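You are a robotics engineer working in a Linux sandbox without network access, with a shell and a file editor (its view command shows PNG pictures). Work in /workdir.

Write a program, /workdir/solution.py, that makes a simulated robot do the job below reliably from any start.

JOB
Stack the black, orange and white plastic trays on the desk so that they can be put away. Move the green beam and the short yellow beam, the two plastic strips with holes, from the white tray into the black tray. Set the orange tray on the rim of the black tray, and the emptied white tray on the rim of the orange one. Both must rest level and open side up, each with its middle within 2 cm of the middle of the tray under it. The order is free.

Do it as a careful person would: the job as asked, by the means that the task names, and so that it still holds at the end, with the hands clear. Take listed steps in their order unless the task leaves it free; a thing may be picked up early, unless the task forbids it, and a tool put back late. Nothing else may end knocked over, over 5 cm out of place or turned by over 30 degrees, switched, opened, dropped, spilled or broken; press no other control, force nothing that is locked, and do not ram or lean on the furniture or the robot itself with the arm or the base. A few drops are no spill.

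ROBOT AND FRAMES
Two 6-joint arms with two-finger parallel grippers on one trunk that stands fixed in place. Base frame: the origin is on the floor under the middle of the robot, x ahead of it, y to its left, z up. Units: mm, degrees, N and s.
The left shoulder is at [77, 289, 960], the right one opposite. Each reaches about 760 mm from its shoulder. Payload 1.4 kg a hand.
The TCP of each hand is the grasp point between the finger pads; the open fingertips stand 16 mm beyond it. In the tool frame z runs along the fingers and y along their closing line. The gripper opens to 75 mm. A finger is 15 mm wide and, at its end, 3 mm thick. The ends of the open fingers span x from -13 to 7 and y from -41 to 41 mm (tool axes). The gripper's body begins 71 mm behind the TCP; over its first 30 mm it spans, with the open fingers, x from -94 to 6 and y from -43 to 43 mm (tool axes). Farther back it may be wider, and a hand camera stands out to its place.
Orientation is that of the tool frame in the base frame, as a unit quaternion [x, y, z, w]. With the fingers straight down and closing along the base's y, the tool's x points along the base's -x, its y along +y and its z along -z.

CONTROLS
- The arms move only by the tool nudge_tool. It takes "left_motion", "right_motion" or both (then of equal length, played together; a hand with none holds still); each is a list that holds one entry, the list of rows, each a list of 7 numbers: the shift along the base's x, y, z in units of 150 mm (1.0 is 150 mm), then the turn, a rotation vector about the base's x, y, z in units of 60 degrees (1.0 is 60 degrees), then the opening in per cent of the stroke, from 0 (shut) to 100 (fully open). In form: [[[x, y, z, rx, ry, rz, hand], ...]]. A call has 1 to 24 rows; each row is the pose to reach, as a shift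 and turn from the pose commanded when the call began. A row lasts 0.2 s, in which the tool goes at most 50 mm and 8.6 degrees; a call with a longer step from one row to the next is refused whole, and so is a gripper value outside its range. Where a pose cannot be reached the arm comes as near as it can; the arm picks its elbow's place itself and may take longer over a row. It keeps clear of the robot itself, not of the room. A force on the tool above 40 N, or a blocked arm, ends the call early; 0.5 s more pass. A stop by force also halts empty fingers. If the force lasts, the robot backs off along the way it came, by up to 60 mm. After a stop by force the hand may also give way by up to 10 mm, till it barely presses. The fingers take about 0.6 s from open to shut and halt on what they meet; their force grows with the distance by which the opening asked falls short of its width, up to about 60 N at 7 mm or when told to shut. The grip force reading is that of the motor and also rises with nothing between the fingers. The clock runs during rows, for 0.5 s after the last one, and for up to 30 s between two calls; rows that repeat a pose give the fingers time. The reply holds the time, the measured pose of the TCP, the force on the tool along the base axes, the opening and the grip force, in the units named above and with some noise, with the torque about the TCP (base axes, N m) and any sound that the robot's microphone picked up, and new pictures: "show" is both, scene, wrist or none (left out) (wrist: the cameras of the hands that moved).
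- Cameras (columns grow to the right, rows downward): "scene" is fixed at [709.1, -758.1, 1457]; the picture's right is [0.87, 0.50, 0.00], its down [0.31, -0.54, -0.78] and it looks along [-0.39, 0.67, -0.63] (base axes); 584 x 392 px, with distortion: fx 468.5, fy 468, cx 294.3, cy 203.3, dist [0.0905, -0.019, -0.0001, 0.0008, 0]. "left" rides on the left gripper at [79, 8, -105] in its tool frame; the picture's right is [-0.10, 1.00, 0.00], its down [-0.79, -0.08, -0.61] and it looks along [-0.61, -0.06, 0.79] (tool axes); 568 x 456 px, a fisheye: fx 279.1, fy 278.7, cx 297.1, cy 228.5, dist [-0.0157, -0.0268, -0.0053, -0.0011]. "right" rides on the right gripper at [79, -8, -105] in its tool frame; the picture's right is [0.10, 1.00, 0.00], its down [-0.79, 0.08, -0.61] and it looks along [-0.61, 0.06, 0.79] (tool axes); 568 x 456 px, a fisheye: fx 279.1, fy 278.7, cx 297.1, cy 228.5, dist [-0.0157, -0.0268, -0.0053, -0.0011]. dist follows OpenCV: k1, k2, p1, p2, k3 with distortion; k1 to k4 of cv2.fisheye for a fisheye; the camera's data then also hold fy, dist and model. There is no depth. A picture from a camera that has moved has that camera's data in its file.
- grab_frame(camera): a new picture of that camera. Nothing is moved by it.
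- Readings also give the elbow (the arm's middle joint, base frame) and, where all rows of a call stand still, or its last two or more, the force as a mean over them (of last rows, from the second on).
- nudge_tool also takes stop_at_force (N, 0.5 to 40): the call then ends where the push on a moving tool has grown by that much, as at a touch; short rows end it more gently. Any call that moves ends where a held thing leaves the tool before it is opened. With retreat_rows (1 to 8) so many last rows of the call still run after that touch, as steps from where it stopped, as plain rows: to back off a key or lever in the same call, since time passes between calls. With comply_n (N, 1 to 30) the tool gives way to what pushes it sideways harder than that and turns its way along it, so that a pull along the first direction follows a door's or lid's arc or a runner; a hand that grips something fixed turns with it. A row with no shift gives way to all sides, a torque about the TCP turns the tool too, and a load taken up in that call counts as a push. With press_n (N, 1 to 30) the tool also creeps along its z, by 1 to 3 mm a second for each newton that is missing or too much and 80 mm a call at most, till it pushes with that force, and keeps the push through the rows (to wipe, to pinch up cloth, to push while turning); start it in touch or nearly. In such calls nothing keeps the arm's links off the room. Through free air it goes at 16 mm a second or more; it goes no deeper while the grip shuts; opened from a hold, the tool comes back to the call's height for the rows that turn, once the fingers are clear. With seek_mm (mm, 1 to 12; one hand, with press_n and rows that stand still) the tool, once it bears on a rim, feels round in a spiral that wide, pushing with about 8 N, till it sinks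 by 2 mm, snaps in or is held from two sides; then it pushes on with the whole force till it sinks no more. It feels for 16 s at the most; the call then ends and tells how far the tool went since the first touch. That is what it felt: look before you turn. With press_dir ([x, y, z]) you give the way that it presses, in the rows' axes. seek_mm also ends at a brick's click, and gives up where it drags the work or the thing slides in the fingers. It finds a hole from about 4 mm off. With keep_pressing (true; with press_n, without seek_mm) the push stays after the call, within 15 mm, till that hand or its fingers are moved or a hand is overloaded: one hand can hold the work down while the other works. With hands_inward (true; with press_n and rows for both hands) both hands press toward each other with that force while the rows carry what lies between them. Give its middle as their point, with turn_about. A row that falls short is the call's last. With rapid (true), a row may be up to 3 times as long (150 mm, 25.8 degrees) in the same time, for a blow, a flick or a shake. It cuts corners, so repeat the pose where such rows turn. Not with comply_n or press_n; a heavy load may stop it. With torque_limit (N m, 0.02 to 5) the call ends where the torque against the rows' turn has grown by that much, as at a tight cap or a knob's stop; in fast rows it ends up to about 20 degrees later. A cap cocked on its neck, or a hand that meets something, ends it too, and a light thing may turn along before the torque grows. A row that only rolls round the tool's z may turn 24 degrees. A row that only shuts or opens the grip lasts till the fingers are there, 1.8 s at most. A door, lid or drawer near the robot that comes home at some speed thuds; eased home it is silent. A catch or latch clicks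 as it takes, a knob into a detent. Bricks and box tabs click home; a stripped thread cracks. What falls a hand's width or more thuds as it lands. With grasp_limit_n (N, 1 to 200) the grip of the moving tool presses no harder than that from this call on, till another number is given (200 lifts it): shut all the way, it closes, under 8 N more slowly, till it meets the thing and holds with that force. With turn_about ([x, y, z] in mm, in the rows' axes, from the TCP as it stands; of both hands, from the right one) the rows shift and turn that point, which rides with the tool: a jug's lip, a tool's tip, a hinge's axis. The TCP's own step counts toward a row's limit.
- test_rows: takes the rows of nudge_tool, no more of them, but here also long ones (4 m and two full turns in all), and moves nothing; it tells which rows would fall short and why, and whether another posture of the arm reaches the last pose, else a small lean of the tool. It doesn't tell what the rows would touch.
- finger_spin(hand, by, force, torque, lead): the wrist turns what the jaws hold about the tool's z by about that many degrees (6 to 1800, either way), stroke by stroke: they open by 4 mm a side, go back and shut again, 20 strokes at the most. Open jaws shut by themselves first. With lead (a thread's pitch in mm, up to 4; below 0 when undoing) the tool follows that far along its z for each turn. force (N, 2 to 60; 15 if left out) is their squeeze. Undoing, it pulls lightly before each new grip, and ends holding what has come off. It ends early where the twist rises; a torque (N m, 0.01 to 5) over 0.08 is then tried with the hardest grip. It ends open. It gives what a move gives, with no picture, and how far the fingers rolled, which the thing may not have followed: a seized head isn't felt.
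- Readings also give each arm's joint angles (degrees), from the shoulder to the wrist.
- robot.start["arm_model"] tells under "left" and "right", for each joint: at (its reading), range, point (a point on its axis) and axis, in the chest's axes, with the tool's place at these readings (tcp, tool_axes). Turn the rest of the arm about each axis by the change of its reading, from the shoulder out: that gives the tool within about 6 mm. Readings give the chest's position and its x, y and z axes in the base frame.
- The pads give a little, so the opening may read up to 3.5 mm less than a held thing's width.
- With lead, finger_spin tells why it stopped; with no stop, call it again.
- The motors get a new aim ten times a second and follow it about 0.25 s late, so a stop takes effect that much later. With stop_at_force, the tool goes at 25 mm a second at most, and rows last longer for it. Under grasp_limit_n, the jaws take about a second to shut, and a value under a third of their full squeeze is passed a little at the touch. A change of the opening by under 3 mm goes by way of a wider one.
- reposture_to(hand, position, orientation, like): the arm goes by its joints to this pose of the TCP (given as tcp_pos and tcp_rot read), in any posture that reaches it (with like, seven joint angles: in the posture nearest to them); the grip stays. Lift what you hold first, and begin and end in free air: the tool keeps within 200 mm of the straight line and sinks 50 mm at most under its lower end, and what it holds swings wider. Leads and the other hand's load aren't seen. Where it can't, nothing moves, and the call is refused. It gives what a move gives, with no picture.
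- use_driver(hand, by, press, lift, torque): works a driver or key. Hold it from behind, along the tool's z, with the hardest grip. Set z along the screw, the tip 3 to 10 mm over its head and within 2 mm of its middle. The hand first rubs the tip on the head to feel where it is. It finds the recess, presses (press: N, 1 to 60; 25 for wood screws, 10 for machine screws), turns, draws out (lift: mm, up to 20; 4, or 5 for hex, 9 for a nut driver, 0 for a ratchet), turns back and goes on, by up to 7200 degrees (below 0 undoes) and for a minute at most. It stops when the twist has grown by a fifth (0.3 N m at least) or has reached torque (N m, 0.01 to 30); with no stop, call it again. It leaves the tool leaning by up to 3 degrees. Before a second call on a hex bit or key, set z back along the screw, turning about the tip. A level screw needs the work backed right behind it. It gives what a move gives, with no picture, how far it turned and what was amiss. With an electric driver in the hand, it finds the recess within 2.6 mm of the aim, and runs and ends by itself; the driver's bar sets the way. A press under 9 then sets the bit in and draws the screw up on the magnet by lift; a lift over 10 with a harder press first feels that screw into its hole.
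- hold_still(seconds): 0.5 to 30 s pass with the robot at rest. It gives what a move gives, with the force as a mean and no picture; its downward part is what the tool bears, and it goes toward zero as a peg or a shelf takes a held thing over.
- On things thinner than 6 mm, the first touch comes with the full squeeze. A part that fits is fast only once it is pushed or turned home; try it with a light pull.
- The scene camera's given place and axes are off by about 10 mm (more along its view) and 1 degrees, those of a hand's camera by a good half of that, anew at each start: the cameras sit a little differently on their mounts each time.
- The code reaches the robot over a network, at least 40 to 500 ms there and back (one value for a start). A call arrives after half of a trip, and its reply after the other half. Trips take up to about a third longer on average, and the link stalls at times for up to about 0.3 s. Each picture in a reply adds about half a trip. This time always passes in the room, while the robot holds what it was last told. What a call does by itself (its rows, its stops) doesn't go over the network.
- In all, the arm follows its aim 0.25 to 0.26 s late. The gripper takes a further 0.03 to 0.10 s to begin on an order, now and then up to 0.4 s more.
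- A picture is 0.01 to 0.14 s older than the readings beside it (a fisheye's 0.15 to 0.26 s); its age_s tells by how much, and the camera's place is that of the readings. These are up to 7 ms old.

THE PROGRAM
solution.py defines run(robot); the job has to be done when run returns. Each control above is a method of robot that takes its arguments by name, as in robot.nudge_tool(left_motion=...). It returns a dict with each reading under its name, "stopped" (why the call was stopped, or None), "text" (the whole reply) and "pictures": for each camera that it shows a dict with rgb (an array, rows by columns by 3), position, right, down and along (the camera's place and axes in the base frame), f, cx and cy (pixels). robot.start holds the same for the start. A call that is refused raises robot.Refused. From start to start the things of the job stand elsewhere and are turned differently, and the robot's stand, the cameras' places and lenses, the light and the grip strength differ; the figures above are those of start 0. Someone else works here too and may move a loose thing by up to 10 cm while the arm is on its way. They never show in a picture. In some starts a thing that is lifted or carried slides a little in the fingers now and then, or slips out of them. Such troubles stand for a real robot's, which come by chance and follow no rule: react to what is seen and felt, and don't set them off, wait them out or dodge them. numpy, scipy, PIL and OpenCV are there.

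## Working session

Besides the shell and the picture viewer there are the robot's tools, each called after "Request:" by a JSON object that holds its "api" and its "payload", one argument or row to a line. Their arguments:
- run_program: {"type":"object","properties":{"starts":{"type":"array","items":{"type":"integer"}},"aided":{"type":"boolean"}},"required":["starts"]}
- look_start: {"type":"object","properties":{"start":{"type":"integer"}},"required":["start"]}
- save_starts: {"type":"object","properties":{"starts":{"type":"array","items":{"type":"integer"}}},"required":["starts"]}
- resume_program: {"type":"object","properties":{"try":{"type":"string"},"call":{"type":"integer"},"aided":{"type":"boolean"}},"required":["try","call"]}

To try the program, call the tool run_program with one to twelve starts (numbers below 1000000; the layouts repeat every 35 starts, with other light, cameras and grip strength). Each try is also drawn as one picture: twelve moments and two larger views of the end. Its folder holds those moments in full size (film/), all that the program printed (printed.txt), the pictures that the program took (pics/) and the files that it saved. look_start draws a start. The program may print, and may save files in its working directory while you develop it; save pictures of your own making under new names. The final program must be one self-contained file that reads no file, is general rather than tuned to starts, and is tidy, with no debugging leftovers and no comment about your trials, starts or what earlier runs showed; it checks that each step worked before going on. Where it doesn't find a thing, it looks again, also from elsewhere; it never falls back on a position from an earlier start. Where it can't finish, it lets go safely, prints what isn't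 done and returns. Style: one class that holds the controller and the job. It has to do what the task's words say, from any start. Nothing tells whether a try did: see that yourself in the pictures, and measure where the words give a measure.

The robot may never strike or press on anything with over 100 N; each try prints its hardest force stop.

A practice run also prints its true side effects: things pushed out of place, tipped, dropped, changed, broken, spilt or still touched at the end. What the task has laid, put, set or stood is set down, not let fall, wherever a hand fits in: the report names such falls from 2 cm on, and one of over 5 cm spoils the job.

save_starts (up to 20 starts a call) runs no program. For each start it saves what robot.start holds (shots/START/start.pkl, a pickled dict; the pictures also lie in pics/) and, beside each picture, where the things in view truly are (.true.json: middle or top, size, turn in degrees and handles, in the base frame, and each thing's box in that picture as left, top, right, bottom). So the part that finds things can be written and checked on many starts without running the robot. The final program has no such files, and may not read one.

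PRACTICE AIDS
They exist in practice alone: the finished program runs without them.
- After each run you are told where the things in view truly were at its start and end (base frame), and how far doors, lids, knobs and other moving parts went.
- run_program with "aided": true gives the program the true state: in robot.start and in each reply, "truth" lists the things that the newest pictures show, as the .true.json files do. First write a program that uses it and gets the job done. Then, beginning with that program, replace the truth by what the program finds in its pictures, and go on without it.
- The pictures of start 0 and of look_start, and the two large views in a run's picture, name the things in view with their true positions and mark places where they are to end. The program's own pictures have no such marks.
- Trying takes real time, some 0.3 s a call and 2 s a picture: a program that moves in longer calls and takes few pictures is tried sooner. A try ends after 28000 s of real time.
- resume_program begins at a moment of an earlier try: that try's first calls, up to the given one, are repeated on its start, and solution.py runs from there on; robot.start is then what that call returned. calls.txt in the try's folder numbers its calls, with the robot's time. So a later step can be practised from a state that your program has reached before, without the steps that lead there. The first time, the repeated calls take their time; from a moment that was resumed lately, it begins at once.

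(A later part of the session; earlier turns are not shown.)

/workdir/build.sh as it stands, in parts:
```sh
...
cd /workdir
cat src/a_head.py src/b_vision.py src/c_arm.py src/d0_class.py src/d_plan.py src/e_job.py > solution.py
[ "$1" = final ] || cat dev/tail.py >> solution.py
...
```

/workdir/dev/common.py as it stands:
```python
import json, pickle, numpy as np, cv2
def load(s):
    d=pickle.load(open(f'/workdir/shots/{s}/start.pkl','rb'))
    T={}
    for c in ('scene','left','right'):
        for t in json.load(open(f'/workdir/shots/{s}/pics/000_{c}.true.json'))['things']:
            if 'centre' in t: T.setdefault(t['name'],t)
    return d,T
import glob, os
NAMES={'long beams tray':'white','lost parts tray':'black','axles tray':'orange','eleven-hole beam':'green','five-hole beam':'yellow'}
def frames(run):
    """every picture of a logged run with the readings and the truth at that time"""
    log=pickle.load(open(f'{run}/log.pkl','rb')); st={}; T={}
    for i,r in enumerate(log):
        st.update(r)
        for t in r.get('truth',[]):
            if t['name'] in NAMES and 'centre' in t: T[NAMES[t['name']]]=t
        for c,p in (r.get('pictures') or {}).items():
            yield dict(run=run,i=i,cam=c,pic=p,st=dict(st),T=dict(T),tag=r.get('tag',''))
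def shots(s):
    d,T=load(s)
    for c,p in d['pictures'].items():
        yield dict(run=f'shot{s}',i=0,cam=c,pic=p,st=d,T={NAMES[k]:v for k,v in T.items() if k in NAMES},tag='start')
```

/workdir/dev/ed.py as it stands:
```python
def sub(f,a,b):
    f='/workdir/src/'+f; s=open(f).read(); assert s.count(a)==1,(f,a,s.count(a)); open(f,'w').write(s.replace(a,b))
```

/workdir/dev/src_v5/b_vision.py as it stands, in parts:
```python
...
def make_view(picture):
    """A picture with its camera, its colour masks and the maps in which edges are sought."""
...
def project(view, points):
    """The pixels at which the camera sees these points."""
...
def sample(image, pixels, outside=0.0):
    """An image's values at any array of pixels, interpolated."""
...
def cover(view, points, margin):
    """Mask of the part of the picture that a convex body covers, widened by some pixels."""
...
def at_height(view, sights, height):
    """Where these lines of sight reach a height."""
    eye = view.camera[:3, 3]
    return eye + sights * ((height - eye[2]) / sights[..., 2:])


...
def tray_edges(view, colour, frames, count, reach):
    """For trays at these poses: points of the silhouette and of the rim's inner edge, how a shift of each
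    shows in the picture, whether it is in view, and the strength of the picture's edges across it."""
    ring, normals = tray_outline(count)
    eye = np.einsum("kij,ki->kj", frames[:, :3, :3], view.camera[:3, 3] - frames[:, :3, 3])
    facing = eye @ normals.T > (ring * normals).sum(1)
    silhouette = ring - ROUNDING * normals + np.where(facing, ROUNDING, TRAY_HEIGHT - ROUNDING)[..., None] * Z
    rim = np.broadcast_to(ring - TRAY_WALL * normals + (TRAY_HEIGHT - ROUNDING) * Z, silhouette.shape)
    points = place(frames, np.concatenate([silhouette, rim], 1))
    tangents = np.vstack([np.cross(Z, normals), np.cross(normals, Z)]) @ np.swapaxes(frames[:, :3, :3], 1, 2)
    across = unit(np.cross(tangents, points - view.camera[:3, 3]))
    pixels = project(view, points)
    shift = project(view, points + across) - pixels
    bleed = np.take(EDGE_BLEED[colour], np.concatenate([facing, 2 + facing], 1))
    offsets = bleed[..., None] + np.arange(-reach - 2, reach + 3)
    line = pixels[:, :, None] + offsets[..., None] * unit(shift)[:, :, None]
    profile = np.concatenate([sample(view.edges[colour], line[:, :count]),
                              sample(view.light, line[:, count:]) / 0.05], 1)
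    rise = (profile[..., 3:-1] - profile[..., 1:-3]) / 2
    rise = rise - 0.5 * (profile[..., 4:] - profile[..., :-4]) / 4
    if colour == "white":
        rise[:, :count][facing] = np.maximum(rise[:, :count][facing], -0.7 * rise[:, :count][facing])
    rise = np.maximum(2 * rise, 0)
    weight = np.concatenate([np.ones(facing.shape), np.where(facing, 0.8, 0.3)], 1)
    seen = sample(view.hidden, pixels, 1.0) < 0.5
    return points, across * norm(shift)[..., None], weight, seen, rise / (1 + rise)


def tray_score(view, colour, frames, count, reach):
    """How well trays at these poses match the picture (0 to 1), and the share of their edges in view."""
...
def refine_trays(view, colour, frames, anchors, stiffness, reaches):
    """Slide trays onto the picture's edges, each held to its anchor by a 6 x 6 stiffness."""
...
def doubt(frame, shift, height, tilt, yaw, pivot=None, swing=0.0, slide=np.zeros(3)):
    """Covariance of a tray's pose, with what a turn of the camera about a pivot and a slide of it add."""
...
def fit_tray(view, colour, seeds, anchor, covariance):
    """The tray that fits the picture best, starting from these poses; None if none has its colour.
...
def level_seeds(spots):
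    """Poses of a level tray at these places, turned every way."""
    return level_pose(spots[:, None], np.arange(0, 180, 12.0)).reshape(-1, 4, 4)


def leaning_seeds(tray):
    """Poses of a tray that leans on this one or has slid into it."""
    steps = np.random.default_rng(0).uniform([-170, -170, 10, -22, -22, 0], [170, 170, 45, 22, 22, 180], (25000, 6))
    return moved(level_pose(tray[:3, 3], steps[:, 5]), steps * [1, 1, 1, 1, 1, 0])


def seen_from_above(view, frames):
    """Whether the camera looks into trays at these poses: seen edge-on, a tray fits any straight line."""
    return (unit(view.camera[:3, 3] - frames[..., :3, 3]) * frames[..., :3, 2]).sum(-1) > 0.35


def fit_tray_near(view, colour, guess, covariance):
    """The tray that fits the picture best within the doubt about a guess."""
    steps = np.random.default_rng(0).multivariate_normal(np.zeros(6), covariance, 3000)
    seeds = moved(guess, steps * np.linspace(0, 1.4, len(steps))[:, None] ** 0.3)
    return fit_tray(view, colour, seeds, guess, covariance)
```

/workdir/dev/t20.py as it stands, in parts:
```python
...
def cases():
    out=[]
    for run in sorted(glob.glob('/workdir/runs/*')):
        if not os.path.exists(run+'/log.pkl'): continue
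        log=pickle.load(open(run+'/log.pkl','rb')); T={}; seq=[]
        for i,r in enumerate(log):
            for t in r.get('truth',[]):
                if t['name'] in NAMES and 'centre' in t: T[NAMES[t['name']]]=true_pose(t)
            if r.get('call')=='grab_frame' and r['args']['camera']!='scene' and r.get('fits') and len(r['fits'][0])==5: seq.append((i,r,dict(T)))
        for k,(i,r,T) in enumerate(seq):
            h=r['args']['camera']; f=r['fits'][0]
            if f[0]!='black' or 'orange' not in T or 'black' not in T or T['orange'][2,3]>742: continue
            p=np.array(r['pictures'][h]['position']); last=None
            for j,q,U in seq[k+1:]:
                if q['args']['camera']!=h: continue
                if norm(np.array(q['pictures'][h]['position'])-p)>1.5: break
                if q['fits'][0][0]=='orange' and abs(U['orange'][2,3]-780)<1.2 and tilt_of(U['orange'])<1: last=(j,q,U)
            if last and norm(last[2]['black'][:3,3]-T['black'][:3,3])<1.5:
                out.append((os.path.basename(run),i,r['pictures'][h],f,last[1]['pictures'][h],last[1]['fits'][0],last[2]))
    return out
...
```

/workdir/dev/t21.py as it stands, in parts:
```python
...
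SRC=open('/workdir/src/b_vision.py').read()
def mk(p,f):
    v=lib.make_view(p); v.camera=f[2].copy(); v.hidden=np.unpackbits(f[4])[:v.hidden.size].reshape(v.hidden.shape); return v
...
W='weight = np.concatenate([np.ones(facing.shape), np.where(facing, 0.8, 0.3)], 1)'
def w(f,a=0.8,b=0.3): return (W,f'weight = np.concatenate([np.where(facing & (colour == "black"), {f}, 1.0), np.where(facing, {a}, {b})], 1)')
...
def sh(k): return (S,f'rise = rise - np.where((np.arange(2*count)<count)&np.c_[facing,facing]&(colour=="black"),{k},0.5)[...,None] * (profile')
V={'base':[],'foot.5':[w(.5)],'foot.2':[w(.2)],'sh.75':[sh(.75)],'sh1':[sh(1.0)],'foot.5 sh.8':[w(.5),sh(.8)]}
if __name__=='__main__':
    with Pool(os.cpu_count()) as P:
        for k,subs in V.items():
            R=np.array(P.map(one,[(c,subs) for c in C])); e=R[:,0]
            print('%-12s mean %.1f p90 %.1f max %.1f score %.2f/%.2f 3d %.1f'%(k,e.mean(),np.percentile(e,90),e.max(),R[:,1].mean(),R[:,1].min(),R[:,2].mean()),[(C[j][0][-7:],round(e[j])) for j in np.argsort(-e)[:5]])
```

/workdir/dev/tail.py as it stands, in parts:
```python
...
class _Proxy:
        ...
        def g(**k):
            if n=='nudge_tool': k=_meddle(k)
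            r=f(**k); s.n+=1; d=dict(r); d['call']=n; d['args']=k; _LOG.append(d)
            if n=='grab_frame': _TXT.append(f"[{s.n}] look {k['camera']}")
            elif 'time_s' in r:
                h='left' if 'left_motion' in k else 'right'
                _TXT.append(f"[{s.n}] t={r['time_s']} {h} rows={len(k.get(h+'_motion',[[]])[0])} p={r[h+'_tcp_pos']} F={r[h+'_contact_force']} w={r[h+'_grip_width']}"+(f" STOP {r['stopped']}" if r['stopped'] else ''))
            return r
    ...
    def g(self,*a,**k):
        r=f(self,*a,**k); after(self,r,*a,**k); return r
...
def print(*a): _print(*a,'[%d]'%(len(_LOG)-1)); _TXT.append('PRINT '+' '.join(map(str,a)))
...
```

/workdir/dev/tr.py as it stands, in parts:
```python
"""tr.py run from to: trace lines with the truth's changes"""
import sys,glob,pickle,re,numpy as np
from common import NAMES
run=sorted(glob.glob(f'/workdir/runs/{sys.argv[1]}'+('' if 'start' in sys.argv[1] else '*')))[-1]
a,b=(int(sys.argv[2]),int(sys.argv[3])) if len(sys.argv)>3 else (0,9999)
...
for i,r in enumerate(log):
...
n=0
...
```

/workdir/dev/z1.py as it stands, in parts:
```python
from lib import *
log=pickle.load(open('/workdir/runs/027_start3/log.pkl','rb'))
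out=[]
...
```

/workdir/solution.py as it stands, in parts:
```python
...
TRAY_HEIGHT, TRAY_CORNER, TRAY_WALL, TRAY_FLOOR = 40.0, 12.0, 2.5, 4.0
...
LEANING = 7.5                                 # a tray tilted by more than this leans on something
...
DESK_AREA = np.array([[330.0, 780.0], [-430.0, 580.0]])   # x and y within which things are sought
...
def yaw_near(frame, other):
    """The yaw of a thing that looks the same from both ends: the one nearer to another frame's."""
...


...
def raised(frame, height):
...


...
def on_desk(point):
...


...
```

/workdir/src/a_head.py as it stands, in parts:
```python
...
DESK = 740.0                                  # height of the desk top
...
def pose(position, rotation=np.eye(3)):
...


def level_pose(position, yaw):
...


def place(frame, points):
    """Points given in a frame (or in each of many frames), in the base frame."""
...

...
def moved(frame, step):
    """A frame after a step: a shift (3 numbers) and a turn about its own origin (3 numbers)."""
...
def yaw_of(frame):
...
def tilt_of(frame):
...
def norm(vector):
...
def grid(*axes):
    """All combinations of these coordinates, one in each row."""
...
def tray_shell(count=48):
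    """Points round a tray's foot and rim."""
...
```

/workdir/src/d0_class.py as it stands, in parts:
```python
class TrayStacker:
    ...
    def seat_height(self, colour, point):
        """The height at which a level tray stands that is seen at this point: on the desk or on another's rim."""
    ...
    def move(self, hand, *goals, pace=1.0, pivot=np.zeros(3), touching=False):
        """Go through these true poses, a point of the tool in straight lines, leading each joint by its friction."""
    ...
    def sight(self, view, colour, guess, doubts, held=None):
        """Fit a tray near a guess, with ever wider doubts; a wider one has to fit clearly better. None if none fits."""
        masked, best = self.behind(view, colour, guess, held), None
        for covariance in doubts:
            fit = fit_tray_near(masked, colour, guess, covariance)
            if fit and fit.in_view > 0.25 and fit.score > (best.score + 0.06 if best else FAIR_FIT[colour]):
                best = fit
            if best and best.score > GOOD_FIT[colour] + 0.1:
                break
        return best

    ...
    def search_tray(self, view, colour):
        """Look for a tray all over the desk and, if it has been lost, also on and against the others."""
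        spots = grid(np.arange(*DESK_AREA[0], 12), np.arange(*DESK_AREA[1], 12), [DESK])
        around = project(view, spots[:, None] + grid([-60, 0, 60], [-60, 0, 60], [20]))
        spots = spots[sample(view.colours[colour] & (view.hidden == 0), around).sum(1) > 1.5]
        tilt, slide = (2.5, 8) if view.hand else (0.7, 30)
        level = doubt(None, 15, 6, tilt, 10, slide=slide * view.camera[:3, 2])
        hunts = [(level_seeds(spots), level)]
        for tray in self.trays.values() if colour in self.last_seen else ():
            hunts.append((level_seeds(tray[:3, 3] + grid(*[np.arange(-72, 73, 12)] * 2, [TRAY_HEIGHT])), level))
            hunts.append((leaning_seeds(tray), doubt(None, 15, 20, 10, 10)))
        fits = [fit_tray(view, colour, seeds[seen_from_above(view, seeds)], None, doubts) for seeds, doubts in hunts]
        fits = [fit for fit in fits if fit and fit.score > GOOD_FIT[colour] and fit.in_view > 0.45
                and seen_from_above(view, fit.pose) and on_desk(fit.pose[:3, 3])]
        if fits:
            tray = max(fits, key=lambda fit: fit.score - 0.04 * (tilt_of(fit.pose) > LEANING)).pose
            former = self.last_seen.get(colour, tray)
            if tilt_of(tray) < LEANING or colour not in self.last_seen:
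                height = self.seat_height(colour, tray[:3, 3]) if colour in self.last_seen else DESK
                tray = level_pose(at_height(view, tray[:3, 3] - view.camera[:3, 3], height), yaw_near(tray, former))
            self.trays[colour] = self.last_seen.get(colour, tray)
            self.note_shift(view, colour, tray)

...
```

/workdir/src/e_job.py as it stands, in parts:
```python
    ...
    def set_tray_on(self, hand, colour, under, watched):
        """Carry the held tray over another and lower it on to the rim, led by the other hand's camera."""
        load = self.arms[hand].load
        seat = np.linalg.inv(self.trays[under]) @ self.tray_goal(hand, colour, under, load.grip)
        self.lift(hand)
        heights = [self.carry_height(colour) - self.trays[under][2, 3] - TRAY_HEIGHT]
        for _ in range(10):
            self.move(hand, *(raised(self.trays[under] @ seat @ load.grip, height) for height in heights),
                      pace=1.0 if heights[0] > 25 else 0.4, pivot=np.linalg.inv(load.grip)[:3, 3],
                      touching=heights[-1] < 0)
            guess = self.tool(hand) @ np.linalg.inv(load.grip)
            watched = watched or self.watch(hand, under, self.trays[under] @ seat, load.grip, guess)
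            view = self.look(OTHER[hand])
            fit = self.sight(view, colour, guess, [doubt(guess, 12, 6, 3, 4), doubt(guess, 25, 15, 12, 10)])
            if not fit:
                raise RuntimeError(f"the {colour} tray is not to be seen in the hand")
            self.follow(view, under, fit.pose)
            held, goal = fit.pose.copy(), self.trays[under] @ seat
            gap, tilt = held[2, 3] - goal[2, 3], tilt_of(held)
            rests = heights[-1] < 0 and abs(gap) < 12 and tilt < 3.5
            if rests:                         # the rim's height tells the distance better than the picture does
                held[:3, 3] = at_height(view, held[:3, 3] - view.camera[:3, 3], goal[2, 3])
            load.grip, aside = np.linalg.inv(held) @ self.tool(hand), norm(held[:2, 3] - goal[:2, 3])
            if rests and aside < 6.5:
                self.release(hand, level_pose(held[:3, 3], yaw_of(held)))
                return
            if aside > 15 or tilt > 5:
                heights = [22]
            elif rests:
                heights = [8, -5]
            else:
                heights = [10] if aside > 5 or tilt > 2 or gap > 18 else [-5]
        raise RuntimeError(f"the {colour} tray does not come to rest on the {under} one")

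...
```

```bash
cd /workdir/dev; python3 tr.py 030_start94 50 90 'ball|plan|miss|fit black 0.[0-5]' | cut -c1-140 | tail -62
```

```text
[66] look right
 fit white 0.78 0.95 [ 536. -232.3 738.6 90.4] tilt 0.1
 set white [ 533.9 -230.5 740. 90.2] {}
 register white True [ 533.9 -230.5 740. 90.2] twist [-0.8 -1.6 -2.4] shift [0. 0. 2.3]
 fit orange 0.56 0.50 [586.2 13.3 780.2 115.4] tilt 0.2
 fit orange 0.56 0.50 [586.1 13.3 780.2 115.5] tilt 0.2
 set orange [586.2 13.3 780. 115.4] {}
[67] t=188.4 right rows=19 p=[468.4, -245.9, 828.2] F=[1.2, 0.1, 1.1] w=36.0
 viewpoint [580.4 217.3 964.8] 4.19
[68] t=193.2 left rows=14 p=[583.6, 220.2, 968.4] F=[-6.1, -0.2, -1.1] w=75.0
[69] look left
 fit orange 0.71 1.00 [587.4 13.3 784.1 114.7] tilt 0.4
 set orange [586.2 13.3 780. 115. ] {}
 register orange True [586.2 13.3 780. 115. ] twist [-0.8 1.4 -0.1] shift [-3.3 -1.2 -6. ]
 fit black 0.62 0.49 [586.5 12.4 739.5 23.8] tilt 0.0
 fit black 0.62 0.49 [586.5 12.4 739.5 23.8] tilt 0.0
 set black [586.5 12.4 740. 23.8] {'alone': True}
[70] look right
 fit white 0.72 0.86 [ 529.2 -227.6 736.6 90.8] tilt 2.2
 set white [ 533.9 -230.5 740. 90.6] {}
 register white True [ 533.9 -230.5 740. 90.6] twist [ 1. -1. -3.5] shift [ 1.3 -1.5 3.7]
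[71] t=200.1 right rows=10 p=[468.2, -246.0, 765.7] F=[-0.7, 0.6, 2.2] w=36.0
[72] t=201.6 right rows=2 p=[467.5, -246.1, 764.4] F=[-0.6, 1.2, 2.0] w=2.1
[73] t=204.4 right rows=10 p=[466.0, -246.5, 875.6] F=[1.7, 0.0, -2.9] w=2.1 TRUE white->[532, -229, 870, -90]
[74] t=207.8 right rows=12 p=[522.2, 42.1, 870.0] F=[-7.2, -5.5, -1.1] w=2.1 TRUE white->[580, 9, 860, -132]
[75] look left
 fit white 0.61 0.75 [579.5 10.1 842.5 50. ] tilt 0.6
 fit white 0.62 0.75 [579.6 10.4 842.6 50.2] tilt 0.5
 fit orange 0.57 0.45 [586. 13.2 780.2 114.8] tilt 0.2
 fit orange 0.57 0.45 [585.9 13.1 780.2 114.6] tilt 0.2
[76] t=211.5 right rows=4 p=[529.0, 45.8, 855.3] F=[-0.9, -2.3, -0.8] w=2.1 TRUE white->[586, 11, 845, -134]
[77] look left
 fit white 0.60 0.74 [583.8 9.9 824.1 46.5] tilt 2.4
 fit white 0.60 0.74 [583.7 9.8 824. 46.4] tilt 2.4
 fit orange 0.56 0.36 [585.8 12.6 780. 114.9] tilt 0.2
 fit orange 0.56 0.36 [585.4 12. 779.8 114.7] tilt 0.2
[78] t=215.3 right rows=5 p=[527.9, 46.7, 855.2] F=[3.5, 1.2, -1.4] w=2.1 TRUE white->[585, 13, 846, -133]
[79] look left
 fit white 0.63 0.76 [584. 10.4 824.8 47.4] tilt 1.0
 fit white 0.63 0.76 [584. 10.2 824.7 47.3] tilt 1.1
 fit orange 0.55 0.35 [585.7 12.4 779.9 115. ] tilt 0.2
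 fit orange 0.55 0.35 [585.3 11.6 779.6 114.9] tilt 0.3
[80] t=220.5 right rows=4 p=[528.7, 50.2, 848.2] F=[1.8, 0.8, 0.2] w=2.1 TRUE white->[587, 17, 841, -132]
[81] look left
 fit white 0.61 0.74 [586.9 13.7 818.6 48. ] tilt 0.4
 fit white 0.61 0.74 [587. 13.6 818.5 48. ] tilt 0.4
 fit orange 0.53 0.30 [585.9 12.6 779.9 115. ] tilt 0.2
 fit orange 0.53 0.30 [585.6 12. 779.7 114.9] tilt 0.2
[82] t=224.5 right rows=2 p=[529.9, 51.4, 848.2] F=[0.2, -0.7, 0.1] w=26.2
[83] t=226.4 right rows=5 p=[534.2, 54.8, 905.3] F=[-0.5, -1.4, -2.4] w=26.2
[84] t=228.5 right rows=6 p=[538.4, -33.5, 914.5] F=[5.0, 2.9, 0.0] w=26.2
[85] t=232.8 right rows=17 p=[329.7, -348.6, 928.5] F=[2.7, 0.8, 0.9] w=75.0
[86] look left
 fit white 0.67 1.00 [586.1 15.4 819. 47.9] tilt 0.5
 fit white 0.67 1.00 [586.1 15.3 818.9 47.9] tilt 0.5
 set white [586.1 15.4 820. 47.9] {'alone': True}
 fit orange 0.53 0.30 [586.1 12.6 779.9 114.9] tilt 0.2
 fit orange 0.53 0.30 [585.8 12.1 779.7 114.9] tilt 0.2
 set black [586.7 12.3 740. 23.7] {'alone': True}
[87] t=239.1 left rows=14 p=[334.6, 350.9, 937.7] F=[2.4, 0.7, -0.2] w=75.0
PRINT done
cpu 87
```

```bash
cd /workdir/dev; cat > z2.py <<'E'
import lib,json
from lib import *
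from t21 import SRC,w,sh
def load(n):
    f=f'/workdir/runs/029_start94/pics/{n}_right.png'; p=json.load(open(f[:-3]+'json')); p['rgb']=cv2.imread(f)[:,:,::-1]; p.setdefault('f',p.get('fx')); return p
out=[]
for k,subs in (('base',[]),('new',[w(.5),sh(.8)])):
    s=SRC
    for o,n in subs: s=s.replace(o,n)
    exec(s,vars(lib))
    p=load('071'); v=lib.make_view(p); g=level_pose([586,15,740],24); pivot=place(v.camera,[[0,-40,140]])[0]
    fit=lib.fit_tray_near(v,'black',g,doubt(g,10,6,0.1,2,pivot,3.5)); print(k,'black',fit.pose[:3,3],fit.score)
    cam=g@np.linalg.inv(fit.pose)@v.camera
    K=4; c=np.int32(project(v,fit.pose[:3,3]+20*Z)); x,y=max(c[0]-110,0),max(c[1]-85,0)
    im=cv2.resize(np.ascontiguousarray(p['rgb'][:,:,::-1])[y:y+170,x:x+220],None,fx=K,fy=K,interpolation=cv2.INTER_CUBIC); im=np.uint8(255*(im/255.)**0.6)
    pts,_,_,seen,st=lib.tray_edges(v,'black',fit.pose[None],72,1)
    for q,t in zip(project(v,pts[0]),st[0].max(-1)): cv2.circle(im,(int((q[0]-x+.5)*K),int((q[1]-y+.5)*K)),2,(0,int(255*t),int(255*(1-t))),-1)
    out.append(im)
    for n in '081 083 085 088 090 092 095 097 099 105'.split():
        vb=lib.make_view(load(n)); vb.camera=cam; o=level_pose([590,10,790],-61)
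        fo=lib.fit_tray_near(vb,'orange',o,doubt(o,15,15,3,4))
        print('  ',n,fo.pose[:3,3],'tilt %.1f s %.2f'%(tilt_of(fo.pose),fo.score),at_height(vb,fo.pose[:3,3]-cam[:3,3],780))
cv2.imwrite('m0.png',np.hstack(out))
E
python3 z2.py
```

```text
base black [594.   22.6 728.9] 0.7064898548535433
   081 [587.   26.7 801.7] tilt 3.4 s 0.66 [602.   57.7 780. ]
   083 [589.4   6.1 804.7] tilt 3.1 s 0.66 [607.2  39.1 780. ]
   085 [586.4   3.5 794.3] tilt 3.2 s 0.67 [595.9  21.4 780. ]
   088 [590.6   0.7 779.4] tilt 1.5 s 0.66 [590.3   0.  780. ]
   090 [593.5   1.2 778.8] tilt 1.1 s 0.66 [592.7  -0.2 780. ]
   092 [595.    3.5 778.9] tilt 1.2 s 0.65 [594.3   2.2 780. ]
   095 [597.3   2.7 777.9] tilt 0.6 s 0.65 [595.9   0.3 780. ]
   097 [595.4   5.  779.2] tilt 1.6 s 0.65 [594.8   4.1 780. ]
   099 [594.6   6.3 780. ] tilt 1.9 s 0.65 [594.6   6.3 780. ]
   105 [594.4   6.  778. ] tilt 0.8 s 0.67 [593.    3.6 780. ]
new black [593.8  22.3 729.1] 0.7533072666584837
   081 [587.1  26.9 801.5] tilt 3.5 s 0.66 [602.   57.7 780. ]
   083 [589.5   6.3 804.5] tilt 3.1 s 0.66 [607.2  39.2 780. ]
   085 [586.5   3.7 794.1] tilt 3.2 s 0.67 [595.9  21.4 780. ]
   088 [590.7   0.9 779.2] tilt 1.6 s 0.66 [590.2   0.  780. ]
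   090 [593.6   1.4 778.6] tilt 1.1 s 0.66 [592.7  -0.2 780. ]
   092 [595.1   3.7 778.7] tilt 1.2 s 0.65 [594.3   2.2 780. ]
   095 [597.4   3.  777.7] tilt 0.6 s 0.65 [595.9   0.3 780. ]
   097 [595.4   5.2 779. ] tilt 1.6 s 0.65 [594.8   4.1 780. ]
   099 [594.6   6.5 779.9] tilt 1.9 s 0.65 [594.5   6.4 780. ]
   105 [594.4   6.2 777.8] tilt 0.9 s 0.67 [593.    3.6 780. ]
```

View /workdir/dev/m0.png

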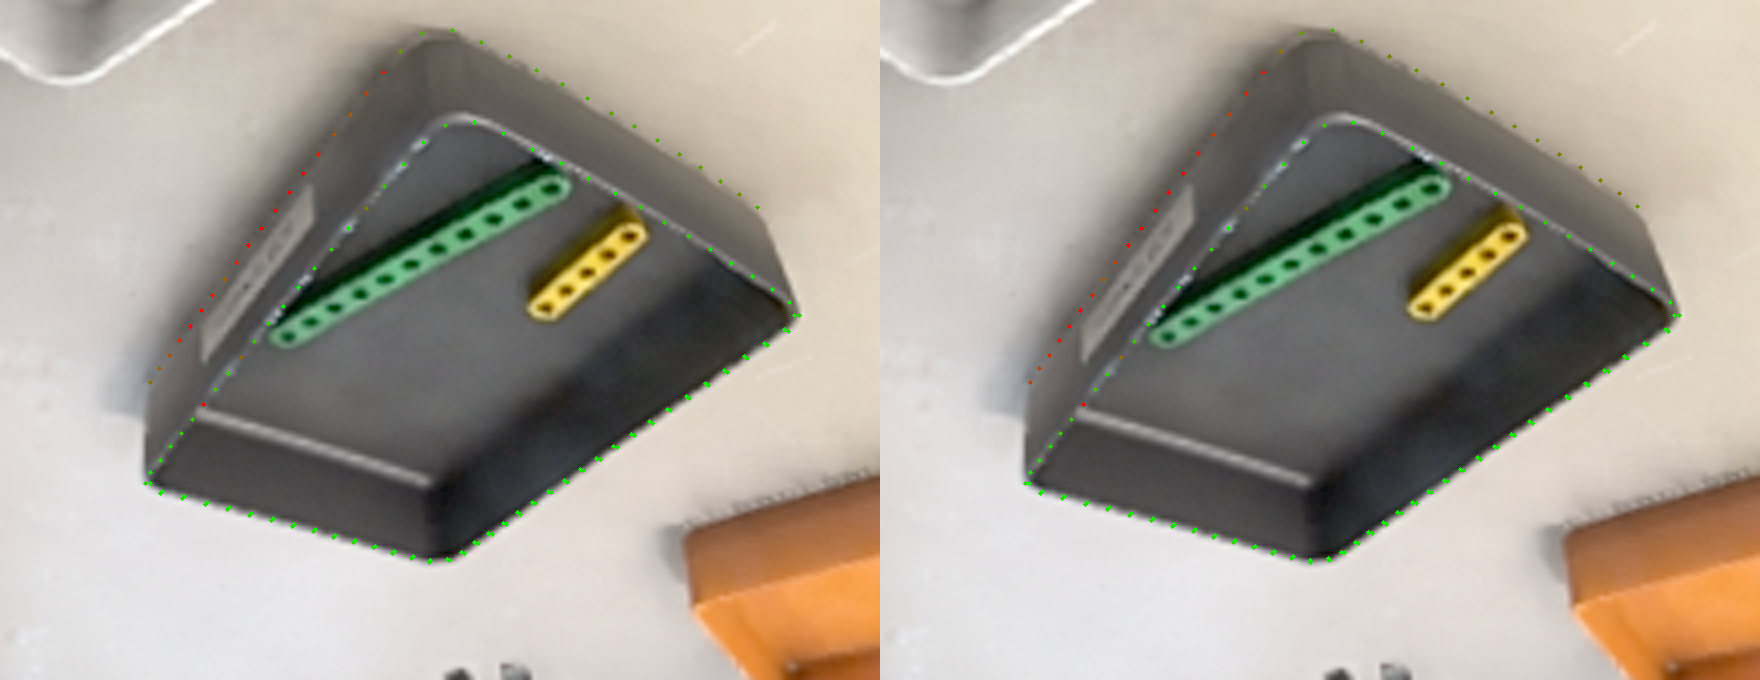

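```bash
cd /workdir/dev; cat > z3.py <<'E'
import lib,json
from lib import *
from t21 import SRC,w,sh
def load(n):
    f=f'/workdir/runs/029_start94/pics/{n}_right.png'; p=json.load(open(f[:-3]+'json')); p['rgb']=cv2.imread(f)[:,:,::-1]; p.setdefault('f',p.get('fx')); return p
for k,subs in (('base',[]),('new',[w(.5),sh(.8)])):
    s=SRC
    for o,n in subs: s=s.replace(o,n)
    exec(s,vars(lib))
    v=lib.make_view(load('071')); g=level_pose([586,15,740],24); pivot=place(v.camera,[[0,-40,140]])[0]
    fit=lib.fit_tray_near(v,'black',g,doubt(g,10,6,0.1,2,pivot,3.5)); cam=g@np.linalg.inv(fit.pose)@v.camera
    print(k)
    for n in '081 083 085 088 090 092 095 097 099 105'.split():
        vb=lib.make_view(load(n)); vb.camera=cam; o=level_pose([590,10,790],-61)
        fo=lib.fit_tray_near(vb,'orange',o,doubt(o,15,15,3,4))
        vb.hidden=vb.hidden|cover(vb,place(fo.pose,tray_shell()),3)
        r=[lib.fit_tray_near(vb,'black',g,doubt(g,a,1.5,0.7,b)) for a,b in((3,2),(45,8))]
        print('  ',n,*['%s %.1f s %.2f v %.2f |'%(f.pose[:3,3],yaw_of(f.pose),f.score,f.in_view) for f in r],'at guess %.2f'%lib.tray_score(vb,'black',g[None],72,1)[0][0])
E
python3 z3.py
```

```text
base
   081 [586.2  13.9 739.6] 23.8 s 0.51 v 0.48 | [586.7  10.6 740.3] 22.4 s 0.55 v 0.52 | at guess 0.50
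   083 [586.2  13.5 739.7] 23.8 s 0.52 v 0.41 | [586.2  12.8 740. ] 23.6 s 0.52 v 0.41 | at guess 0.50
   085 [586.2  13.4 739.6] 23.7 s 0.51 v 0.37 | [586.2  12.5 739.9] 23.4 s 0.51 v 0.37 | at guess 0.49
   088 [586.1  13.3 739.5] 23.7 s 0.49 v 0.34 | [586.3  12.1 739.8] 23.3 s 0.49 v 0.33 | at guess 0.47
   090 [586.1  13.2 739.5] 23.7 s 0.50 v 0.35 | [586.2  12.1 739.8] 23.4 s 0.50 v 0.35 | at guess 0.47
   092 [586.2  13.  739.4] 23.7 s 0.50 v 0.35 | [586.3  12.  739.8] 23.4 s 0.50 v 0.35 | at guess 0.47
   095 [586.3  12.8 739.5] 23.7 s 0.50 v 0.35 | [586.4  11.7 739.9] 23.4 s 0.50 v 0.35 | at guess 0.47
   097 [586.3  12.9 739.4] 23.7 s 0.50 v 0.35 | [586.4  11.8 739.8] 23.4 s 0.50 v 0.35 | at guess 0.47
   099 [586.4  12.7 739.4] 23.7 s 0.50 v 0.35 | [586.5  11.5 739.9] 23.3 s 0.50 v 0.35 | at guess 0.46
   105 [586.3  12.5 739.4] 23.7 s 0.50 v 0.35 | [586.5  11.2 739.8] 23.3 s 0.50 v 0.35 | at guess 0.46
new
   081 [586.3  13.9 739.6] 23.7 s 0.52 v 0.42 | [586.4  13.2 739.8] 23.4 s 0.51 v 0.42 | at guess 0.50
   083 [586.3  13.5 739.6] 23.7 s 0.52 v 0.36 | [586.3  12.7 739.9] 23.5 s 0.52 v 0.36 | at guess 0.50
   085 [586.2  13.4 739.6] 23.7 s 0.50 v 0.33 | [586.3  12.4 739.9] 23.3 s 0.50 v 0.33 | at guess 0.48
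   088 [586.2  13.3 739.5] 23.7 s 0.48 v 0.29 | [586.3  12.1 739.9] 23.3 s 0.48 v 0.29 | at guess 0.46
   090 [586.2  13.2 739.5] 23.7 s 0.49 v 0.30 | [586.3  12.  739.8] 23.3 s 0.49 v 0.30 | at guess 0.47
   092 [586.3  13.  739.4] 23.6 s 0.50 v 0.31 | [586.4  11.9 739.8] 23.3 s 0.50 v 0.31 | at guess 0.47
   095 [586.4  12.9 739.5] 23.7 s 0.50 v 0.31 | [586.5  11.6 739.9] 23.3 s 0.50 v 0.31 | at guess 0.46
   097 [586.4  12.9 739.4] 23.6 s 0.50 v 0.31 | [586.5  11.7 739.8] 23.3 s 0.50 v 0.31 | at guess 0.47
   099 [586.5  12.7 739.4] 23.6 s 0.50 v 0.31 | [586.6  11.3 739.8] 23.2 s 0.50 v 0.31 | at guess 0.45
   105 [586.5  12.6 739.3] 23.6 s 0.50 v 0.31 | [586.7  11.1 739.8] 23.1 s 0.50 v 0.31 | at guess 0.45
```

```bash
cd /workdir/dev; cat > z4.py <<'E'
import lib,json
from lib import *
from t21 import SRC,w,sh,C,mk
from multiprocessing import Pool
def load(n):
    f=f'/workdir/runs/029_start94/pics/{n}_right.png'; p=json.load(open(f[:-3]+'json')); p['rgb']=cv2.imread(f)[:,:,::-1]; p.setdefault('f',p.get('fx')); return p
def go(a):
    k,subs=a; s=SRC
    for o,n in subs: s=s.replace(o,n)
    exec(s,vars(lib)); R=np.random.default_rng(1); txt=k
    c3=[c for c in C if c[0]=='027_start3'][0]
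    for v,vb,g,o in ((lib.make_view(load('071')),lib.make_view(load('105')),level_pose([586,15,740],24),level_pose([593,7,780],-61)),(mk(c3[2],c3[3]),mk(c3[4],c3[5]),level_pose([605,94,740],23),c3[6]['orange'])):
        pivot=place(v.camera,[[0,-40,140]])[0]; E=[]
        f0=lib.fit_tray_near(v,'black',g,doubt(g,10,6,0.1,2,pivot,3.5)).pose
        for i in range(10):
            guess=moved(f0,R.normal(0,1,6)*[7,7,6,1.5,1.5,1.5])
            fit=lib.fit_tray_near(v,'black',guess,doubt(guess,10,6,0.1,2,pivot,2.2)); vb.camera=g@np.linalg.inv(fit.pose)@v.camera
            fo=lib.fit_tray_near(vb,'orange',o,doubt(o,12,6,3,4)); e=at_height(vb,fo.pose[:3,3]-vb.camera[:3,3],780)-o[:3,3]
            E.append('%.0f,%.0f(%.2f)'%(e[0],e[1],fit.score))
        txt+='\n   '+' '.join(E)
    return txt
if __name__=='__main__':
    with Pool(2) as P: print('\n'.join(P.map(go,[('base',[]),('foot.5 sh.8',[w(.5),sh(.8)]),('foot.5 sh1',[w(.5),sh(1.)]),('foot.3 sh.8',[w(.3),sh(.8)])])))
E
OMP_NUM_THREADS=1 python3 z4.py; python3 - <<'E'
import json,glob
for f in sorted(glob.glob('/workdir/runs/029_start94/pics/*_right.json')):
    if int(f.split('/')[-1][:3])>55: print(f.split('/')[-1][:3],[round(x,1) for x in json.load(open(f))['position']],end='; ')
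E
```

```text
base
   -0,-4(0.71) 0,-3(0.71) 0,-3(0.71) 0,-3(0.71) 0,-3(0.71) -3,2(0.73) 0,-3(0.71) 0,-3(0.71) 0,-3(0.71) 0,-3(0.71)
   -6,4(0.70) -6,4(0.70) -6,4(0.70) -6,4(0.70) -6,4(0.70) -6,4(0.70) -6,4(0.70) -6,4(0.70) -6,4(0.70) -6,4(0.70)
foot.5 sh.8
   -0,-4(0.75) 0,-3(0.76) 0,-3(0.76) 0,-3(0.75) 0,-3(0.75) 0,-3(0.76) 0,-3(0.76) 0,-3(0.76) 0,-3(0.75) 0,-3(0.75)
   -2,-0(0.71) -2,-0(0.71) -2,-0(0.71) -2,-0(0.71) -2,-0(0.71) -2,-0(0.71) -2,0(0.71) -2,-0(0.71) -2,-0(0.71) -2,-0(0.71)
foot.5 sh1
   -0,-4(0.74) 0,-3(0.74) 0,-3(0.75) 0,-3(0.74) 0,-3(0.74) 0,-3(0.75) 0,-3(0.74) 0,-3(0.74) 0,-3(0.74) 0,-3(0.74)
   -2,-0(0.69) -2,-0(0.69) -2,-0(0.69) -2,-0(0.69) -2,-0(0.69) -2,-0(0.69) -2,0(0.69) -2,-0(0.69) -2,-0(0.69) -2,-0(0.69)
foot.3 sh.8
   -0,-4(0.79) 0,-3(0.79) 0,-3(0.79) 0,-3(0.79) 0,-3(0.79) 0,-3(0.79) 0,-3(0.79) 0,-3(0.79) 0,-3(0.79) 0,-3(0.79)
   -2,-0(0.75) -2,-0(0.74) -2,-0(0.75) -2,-0(0.75) -2,-0(0.74) -2,-0(0.75) -2,0(0.74) -2,-0(0.74) -2,-0(0.74) -2,-0(0.74)
061 [454.0, -205.6, 984.5]; 071 [469.2, -215.4, 977.0]; 081 [469.7, -214.6, 977.0]; 083 [469.8, -214.5, 977.0]; 085 [469.8, -214.4, 977.0]; 088 [469.9, -214.3, 977.0]; 090 [470.0, -214.2, 977.0]; 092 [470.0, -214.1, 977.0]; 095 [470.0, -214.2, 976.9]; 097 [470.0, -214.2, 976.9]; 099 [470.1, -214.1, 976.9]; 105 [470.2, -213.9, 976.8]; 108 [442.7, -317.3, 966.3]; 113 [467.7, -373.5, 873.4]; 
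```

```bash
cd /workdir/dev; python3 - <<'E'
import glob,re,os,collections
H=collections.Counter(); W=[]
for run in sorted(glob.glob('/workdir/runs/0[12][0-9]*')+glob.glob('/workdir/runs/03*')):
    if not os.path.exists(run+'/trace.txt') or int(run.split('/')[-1][:3])<12: continue
    hold=None
    for l in open(run+'/trace.txt'):
        m=re.match(r'\[(\d+)\] t=\S+ (\w+) rows=(\d+).* w=([\d.]+)',l)
        if m:
            w=float(m.group(4))
            if hold is None and 1<w<4.5: hold=[m.group(2),0,int(m.group(1))]
            elif hold and m.group(2)==hold[0] and not 1<w<4.5:
                if w>20 and hold[1]: H[hold[1]]+=1; W.append((hold[1],run.split('/')[-1],hold[2],int(m.group(1))))
                hold=None
        elif hold and 'look' in l: hold[1]+=1
print(sorted(H.items())); print(sorted(W)[::-1][:8])
E
cat > t23.py <<'E'
"""all logged black fits and all scene searches, with both edge weightings"""
import lib,glob,os
from lib import *
from t21 import SRC,w,sh
from multiprocessing import Pool
def go(subs):
    s=SRC
    for o,n in subs: s=s.replace(o,n)
    exec(s,vars(lib)); out=[]
    for run in sorted(glob.glob('/workdir/runs/02[3-8]*')):
        for i,r in enumerate(pickle.load(open(run+'/log.pkl','rb'))):
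            f=[f for f in r.get('fits',[]) if f[0]=='black']
            if not f or i%2: continue
            f=max(f,key=lambda f:f[3]); (c,p),=r['pictures'].items()
            v=lib.make_view(p); v.camera=f[2].copy(); v.hidden=np.unpackbits(f[4])[:v.hidden.size].reshape(v.hidden.shape)
            P=lib.refine_trays(v,'black',f[1][None],f[1][None],np.linalg.inv(doubt(None,4,3,1,2)),(3,2,2))
            sc,iv=lib.tray_score(v,'black',P,72,1); out.append((sc[0],iv[0],c=='scene'))
    sc=[]
    for n in range(35):
        st=pickle.load(open(f'/workdir/shots/{n}/start.pkl','rb')); v=lib.make_view(st['pictures']['scene'])
        T=[t for t in json.load(open(f'/workdir/shots/{n}/pics/000_scene.true.json')) if t['name']=='lost parts tray' and 'centre' in t][0]['centre']
        spots=grid(np.arange(330,780,12),np.arange(-480,580,12),[DESK]); ar=project(v,spots[:,None]+grid([-60,0,60],[-60,0,60],[20]))
        spots=spots[sample(v.colours['black'],ar).sum(1)>1.5]; far=norm(spots[:,:2]-T[:2])>110
        d=doubt(None,15,6,0.7,10,slide=30*v.camera[:3,2]); a=lib.fit_tray(v,'black',level_seeds(spots),None,d); b=lib.fit_tray(v,'black',level_seeds(spots[far]),None,d)
        sc.append((a.score,norm(at_height(v,a.pose[:3,3]-v.camera[:3,3],DESK)[:2]-T[:2]),b.score if b else 0))
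    return np.array(out),np.array(sc)
import json
if __name__=='__main__':
    with Pool(2) as P: (A,SA),(B,SB)=P.map(go,[[],[w(.5),sh(.8)]])
    np.set_printoptions(precision=2)
    for n,m in (('open',(A[:,1]>.6)&(A[:,0]>.45)),('part',(A[:,1]>.25)&(A[:,1]<=.6)&(A[:,0]>.38)),('false',A[:,0]<.38)):
        print(n,m.sum(),'score',np.percentile(A[m,0],[0,5,50,100]),np.percentile(B[m,0],[0,5,50,100]),'view',np.percentile(A[m,1],[0,5,25]),np.percentile(B[m,1],[0,5,25]))
    for S in (SA,SB): print('scene true',np.percentile(S[:,0],[0,10,50]),'err',S[:,1].max().round(),'false',np.percentile(S[:,2],[50,90,100]))
E
OMP_NUM_THREADS=1 python3 t23.py
```

```text
[(1, 5), (3, 75), (4, 34), (5, 3), (6, 1), (7, 1), (10, 2)]
[(10, '019_start2', 93, 121), (10, '019_start1', 89, 117), (7, '027_start12', 105, 121), (6, '026_start8', 83, 97), (5, '027_start3', 88, 100), (5, '020_start1', 152, 164), (5, '012_start23', 44, 56), (4, '030_start94', 72, 82)]multiprocessing.pool.RemoteTraceback: 
"""
Traceback (most recent call last):
  File "/workdir/dev/t23.py", line 21, in go
    T=[t for t in json.load(open(f'/workdir/shots/{n}/pics/000_scene.true.json')) if t['name']=='lost parts tray' and 'centre' in t][0]['centre']
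                                                                                     ~^^^^^^^^
TypeError: string indices must be integers, not 'str'
"""

The above exception was the direct cause of the following exception:

Traceback (most recent call last):
  File "/workdir/dev/t23.py", line 29, in <module>
    with Pool(2) as P: (A,SA),(B,SB)=P.map(go,[[],[w(.5),sh(.8)]])
                                     ~~~~~^^^^^^^^^^^^^^^^^^^^^^^^
TypeError: string indices must be integers, not 'str'
```

```bash
cd /workdir/dev; sed -i "s#000_scene.true.json')) if#000_scene.true.json'))['things'] if#" t23.py; OMP_NUM_THREADS=1 python3 t23.py; python3 tr.py 027_start12 105 121 'ball|plan|fit orange' | cut -c1-140
```

```text
open 210 score [0.53 0.59 0.71 0.83] [0.58 0.62 0.72 0.83] view [0.63 0.71 0.79] [0.58 0.68 0.77]
part 114 score [0.4  0.47 0.55 0.71] [0.39 0.46 0.52 0.69] view [0.26 0.3  0.33] [0.21 0.26 0.29]
false 7 score [0.09 0.12 0.28 0.38] [0.09 0.11 0.28 0.38] view [0.03 0.05 0.12] [0.02 0.03 0.07]
scene true [0.59 0.64 0.72] err 36.0 false [0.47 0.56 0.63]
scene true [0.63 0.65 0.71] err 36.0 false [0.46 0.54 0.64]
[105] t=339.8 right rows=2 p=[454.1, -68.8, 775.4] F=[-0.3, -0.3, 2.4] w=2.5 TRUE white->[480, -170, 760, -88]
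[106] t=342.6 right rows=10 p=[451.5, -70.1, 882.8] F=[0.8, -0.3, -3.4] w=2.5 TRUE white->[476, -171, 861, -88]
 miss [ 2.6 1.3 3.3 0. -0.6 -0. ] ang [ 1.8 42.7 0.3]
[107] t=346.9 right rows=17 p=[432.8, 172.6, 879.9] F=[-5.8, -6.9, -0.9] w=2.5 TRUE white->[534, 155, 851, -16]
 miss [ 2.9 2.3 5.1 0.2 -0.7 0.2] ang [74.9 42.9 -0. ]
[108] look left
 fit white 0.67 0.80 [525.1 158.5 831.8 165.5] tilt 5.2
 fit white 0.68 0.80 [525.6 157.7 831.2 165.5] tilt 5.4
[109] t=350.8 right rows=6 p=[434.3, 172.9, 871.5] F=[2.8, 2.3, -1.5] w=2.5 TRUE white->[536, 155, 846, -16]
 miss [ 3.9 4.7 11.5 1.2 -1.2 -0.2] ang [77.2 46. -4.6]
[110] look left
 fit white 0.64 0.79 [528.9 158.3 826.4 165.5] tilt 1.9
 fit white 0.63 0.79 [529.2 158. 826.1 165.5] tilt 1.9
[111] t=354.1 right rows=4 p=[435.0, 175.6, 870.7] F=[-2.6, -3.5, -1.0] w=2.5 TRUE white->[537, 157, 846, -17]
 miss [ 3.2 2.9 2.6 0.7 -1.2 0. ] ang [76.7 46.3 -4.6]
[112] look left
 fit white 0.64 0.79 [530.1 160.1 826.1 164.8] tilt 1.2
 fit white 0.64 0.79 [530.1 160.1 826.1 164.8] tilt 1.2
[113] t=357.4 right rows=3 p=[439.5, 180.5, 873.8] F=[1.0, -0.3, -0.1] w=2.5 TRUE white->[542, 162, 846, -17]
 miss [-1.7 -1.8 -0.6 -0.2 0.2 0.1] ang [76.6 46.3 -4.3]
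[114] look left
 fit white 0.65 0.79 [534. 165.1 826.3 164.8] tilt 2.6
 fit white 0.65 0.79 [534.4 164.6 825.9 164.8] tilt 2.7
[115] t=361.3 right rows=4 p=[436.8, 178.4, 873.7] F=[4.2, 5.0, -1.1] w=2.5 TRUE white->[537, 163, 845, -16]
 miss [ 1.6 -1. 2.9 -0. -0.4 0. ] ang [77. 49.1 -4.8]
[116] look left
 fit white 0.66 0.81 [529. 166.9 825.2 165.2] tilt 0.7
 fit white 0.66 0.81 [529.1 166.8 825.1 165.2] tilt 0.7
[117] t=364.2 right rows=3 p=[438.7, 176.2, 874.6] F=[3.1, 3.4, -2.9] w=2.5 TRUE white->[539, 161, 846, -16]
 miss [ 2.3 -0.5 3.1 0.4 -0.2 -0.2] ang [76.7 49.6 -4.9]
[118] look left
 fit white 0.66 0.80 [531.7 164.1 825.7 165.2] tilt 0.6
 fit white 0.66 0.80 [531.8 164. 825.6 165.2] tilt 0.6
[119] t=367.3 right rows=4 p=[442.1, 176.4, 867.7] F=[-2.1, -1.3, 1.6] w=2.5 TRUE white->[543, 161, 842, -17]
 miss [-1.8 -0.3 -4.3 -0.5 0.4 0.2] ang [76.8 49.7 -5.1]
[120] look left
 fit white 0.65 0.80 [536.5 164. 821.9 164.4] tilt 1.1
 fit white 0.65 0.80 [536.4 164.1 822. 164.4] tilt 1.1
[121] t=370.5 right rows=2 p=[442.9, 176.2, 866.8] F=[-2.1, -2.6, 1.3] w=26.4 TRUE white->[544, 161, 840, -17]
```

```bash
cd /workdir/dev; rm -rf src_v6; cp -r ../src src_v6; cat > e7.py <<'E'
from ed import sub
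sub('b_vision.py','''    rise = (profile[..., 3:-1] - profile[..., 1:-3]) / 2
    rise = rise - 0.5 * (profile[..., 4:] - profile[..., :-4]) / 4
''','''    shaded = np.c_[facing & (colour == "black"), np.zeros_like(facing)]    # a black foot merges with its shadow
    rise = (profile[..., 3:-1] - profile[..., 1:-3]) / 2
    rise = rise - np.where(shaded, 0.8, 0.5)[..., None] * (profile[..., 4:] - profile[..., :-4]) / 4
''')
sub('b_vision.py','''    weight = np.concatenate([np.ones(facing.shape), np.where(facing, 0.8, 0.3)], 1)
''','''    weight = np.where(shaded, 0.5, np.c_[np.ones(facing.shape), np.where(facing, 0.8, 0.3)])
''')
sub('d0_class.py','fit.in_view > 0.25 and','fit.in_view > 0.22 and')
sub('e_job.py','''        for _ in range(10):
            self.move(hand, *(raised(self.trays[under]''','''        for slack in np.linspace(0.9, 1.5, 12):
            self.move(hand, *(raised(self.trays[under]''')
sub('e_job.py','if rests and aside < 6.5:','if rests and aside < 6.5 * slack:')
sub('e_job.py','[10] if aside > 5 or tilt > 2 or gap > 18 else [-5]','[10] if aside > 5 * slack or tilt > 2 * slack or gap > 18 else [-5]')
sub('d0_class.py','''        hunts = [''','''        searches = [''')
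sub('d0_class.py','''            hunts.append((level_seeds(tray[:3, 3] + grid(*[np.arange(-72, 73, 12)] * 2, [TRAY_HEIGHT])), level))
            hunts.append((leaning_seeds(tray), doubt(None, 15, 20, 10, 10)))
        fits = [fit_tray(view, colour, seeds[seen_from_above(view, seeds)], None, doubts) for seeds, doubts in hunts]
''','''            searches.append((level_seeds(tray[:3, 3] + grid(*[np.arange(-72, 73, 12)] * 2, [TRAY_HEIGHT])), level))
            searches.append((leaning_seeds(tray), doubt(None, 15, 20, 10, 10)))
        fits = [fit_tray(view, colour, seeds[seen_from_above(view, seeds)], None, doubts) for seeds, doubts in searches]
''')
sub('d0_class.py','''            former = self.last_seen.get(colour, tray)
            if tilt_of(tray) < LEANING or colour not in self.last_seen:
                height = self.seat_height(colour, tray[:3, 3]) if colour in self.last_seen else DESK
                tray = level_pose(at_height(view, tray[:3, 3] - view.camera[:3, 3], height), yaw_near(tray, former))
            self.trays[colour] = self.last_seen.get(colour, tray)
''','''            former = self.last_seen.get(colour, tray)
            if tilt_of(tray) < LEANING or colour not in self.last_seen:
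                height = self.seat_height(colour, tray[:3, 3]) if colour in self.last_seen else DESK
                tray = level_pose(at_height(view, tray[:3, 3] - view.camera[:3, 3], height), yaw_near(tray, former))
            self.trays[colour] = self.last_seen.get(colour, tray)    # so that what lay in it goes along
''')
E
python3 e7.py; cd ..; ./build.sh final && python3 dev/lint.py; awk 'length>120' solution.py; md5sum solution.py
cd dev; cat > t24.py <<'E'
from lib import *
import json
M=[]
for n in range(35):
    st=pickle.load(open(f'/workdir/shots/{n}/start.pkl','rb')); v=make_view(st['pictures']['scene'])
    T=[t for t in json.load(open(f'/workdir/shots/{n}/pics/000_scene.true.json'))['things'] if t['name']=='lost parts tray' and 'centre' in t][0]['centre']
    spots=grid(np.arange(*DESK_AREA[0],12),np.arange(*DESK_AREA[1],12),[DESK]); ar=project(v,spots[:,None]+grid([-60,0,60],[-60,0,60],[20]))
    spots=spots[sample(v.colours['black'],ar).sum(1)>1.5]; far=norm(spots[:,:2]-T[:2])>110
    d=doubt(None,15,6,0.7,10,slide=30*v.camera[:3,2]); a=fit_tray(v,'black',level_seeds(spots),None,d); b=fit_tray(v,'black',level_seeds(spots[far]),None,d)
    if b and norm(b.pose[:2,3]-T[:2])>60: M.append((round(a.score-b.score,2),n,round(a.score,2),b.pose[:3,3].round().tolist(),bool(on_desk(b.pose[:3,3]))))
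for m in sorted(M)[:5]: print(m)
E
python3 t24.py
```

```text
1468 solution.py
attrs never read []
no docstring ['name_of', 'pose', 'level_pose', 'yaw_of', 'tilt_of', 'norm', 'unit', 'raised', 'on_desk', 'run', '__init__', 'poses_of', 'nearest_trays', 'read', 'set_opening', 'missing']
bc7180b2bbb662d8523dfc3788b02088  solution.py
(np.float64(0.09), 17, np.float64(0.69), [498.0, 462.0, 757.0], True)
(np.float64(0.13), 27, np.float64(0.63), [744.0, -207.0, 734.0], True)
(np.float64(0.18), 28, np.float64(0.7), [548.0, -428.0, 744.0], True)
(np.float64(0.19), 9, np.float64(0.7), [324.0, 499.0, 741.0], False)
(np.float64(0.19), 34, np.float64(0.66), [728.0, -177.0, 745.0], True)
```

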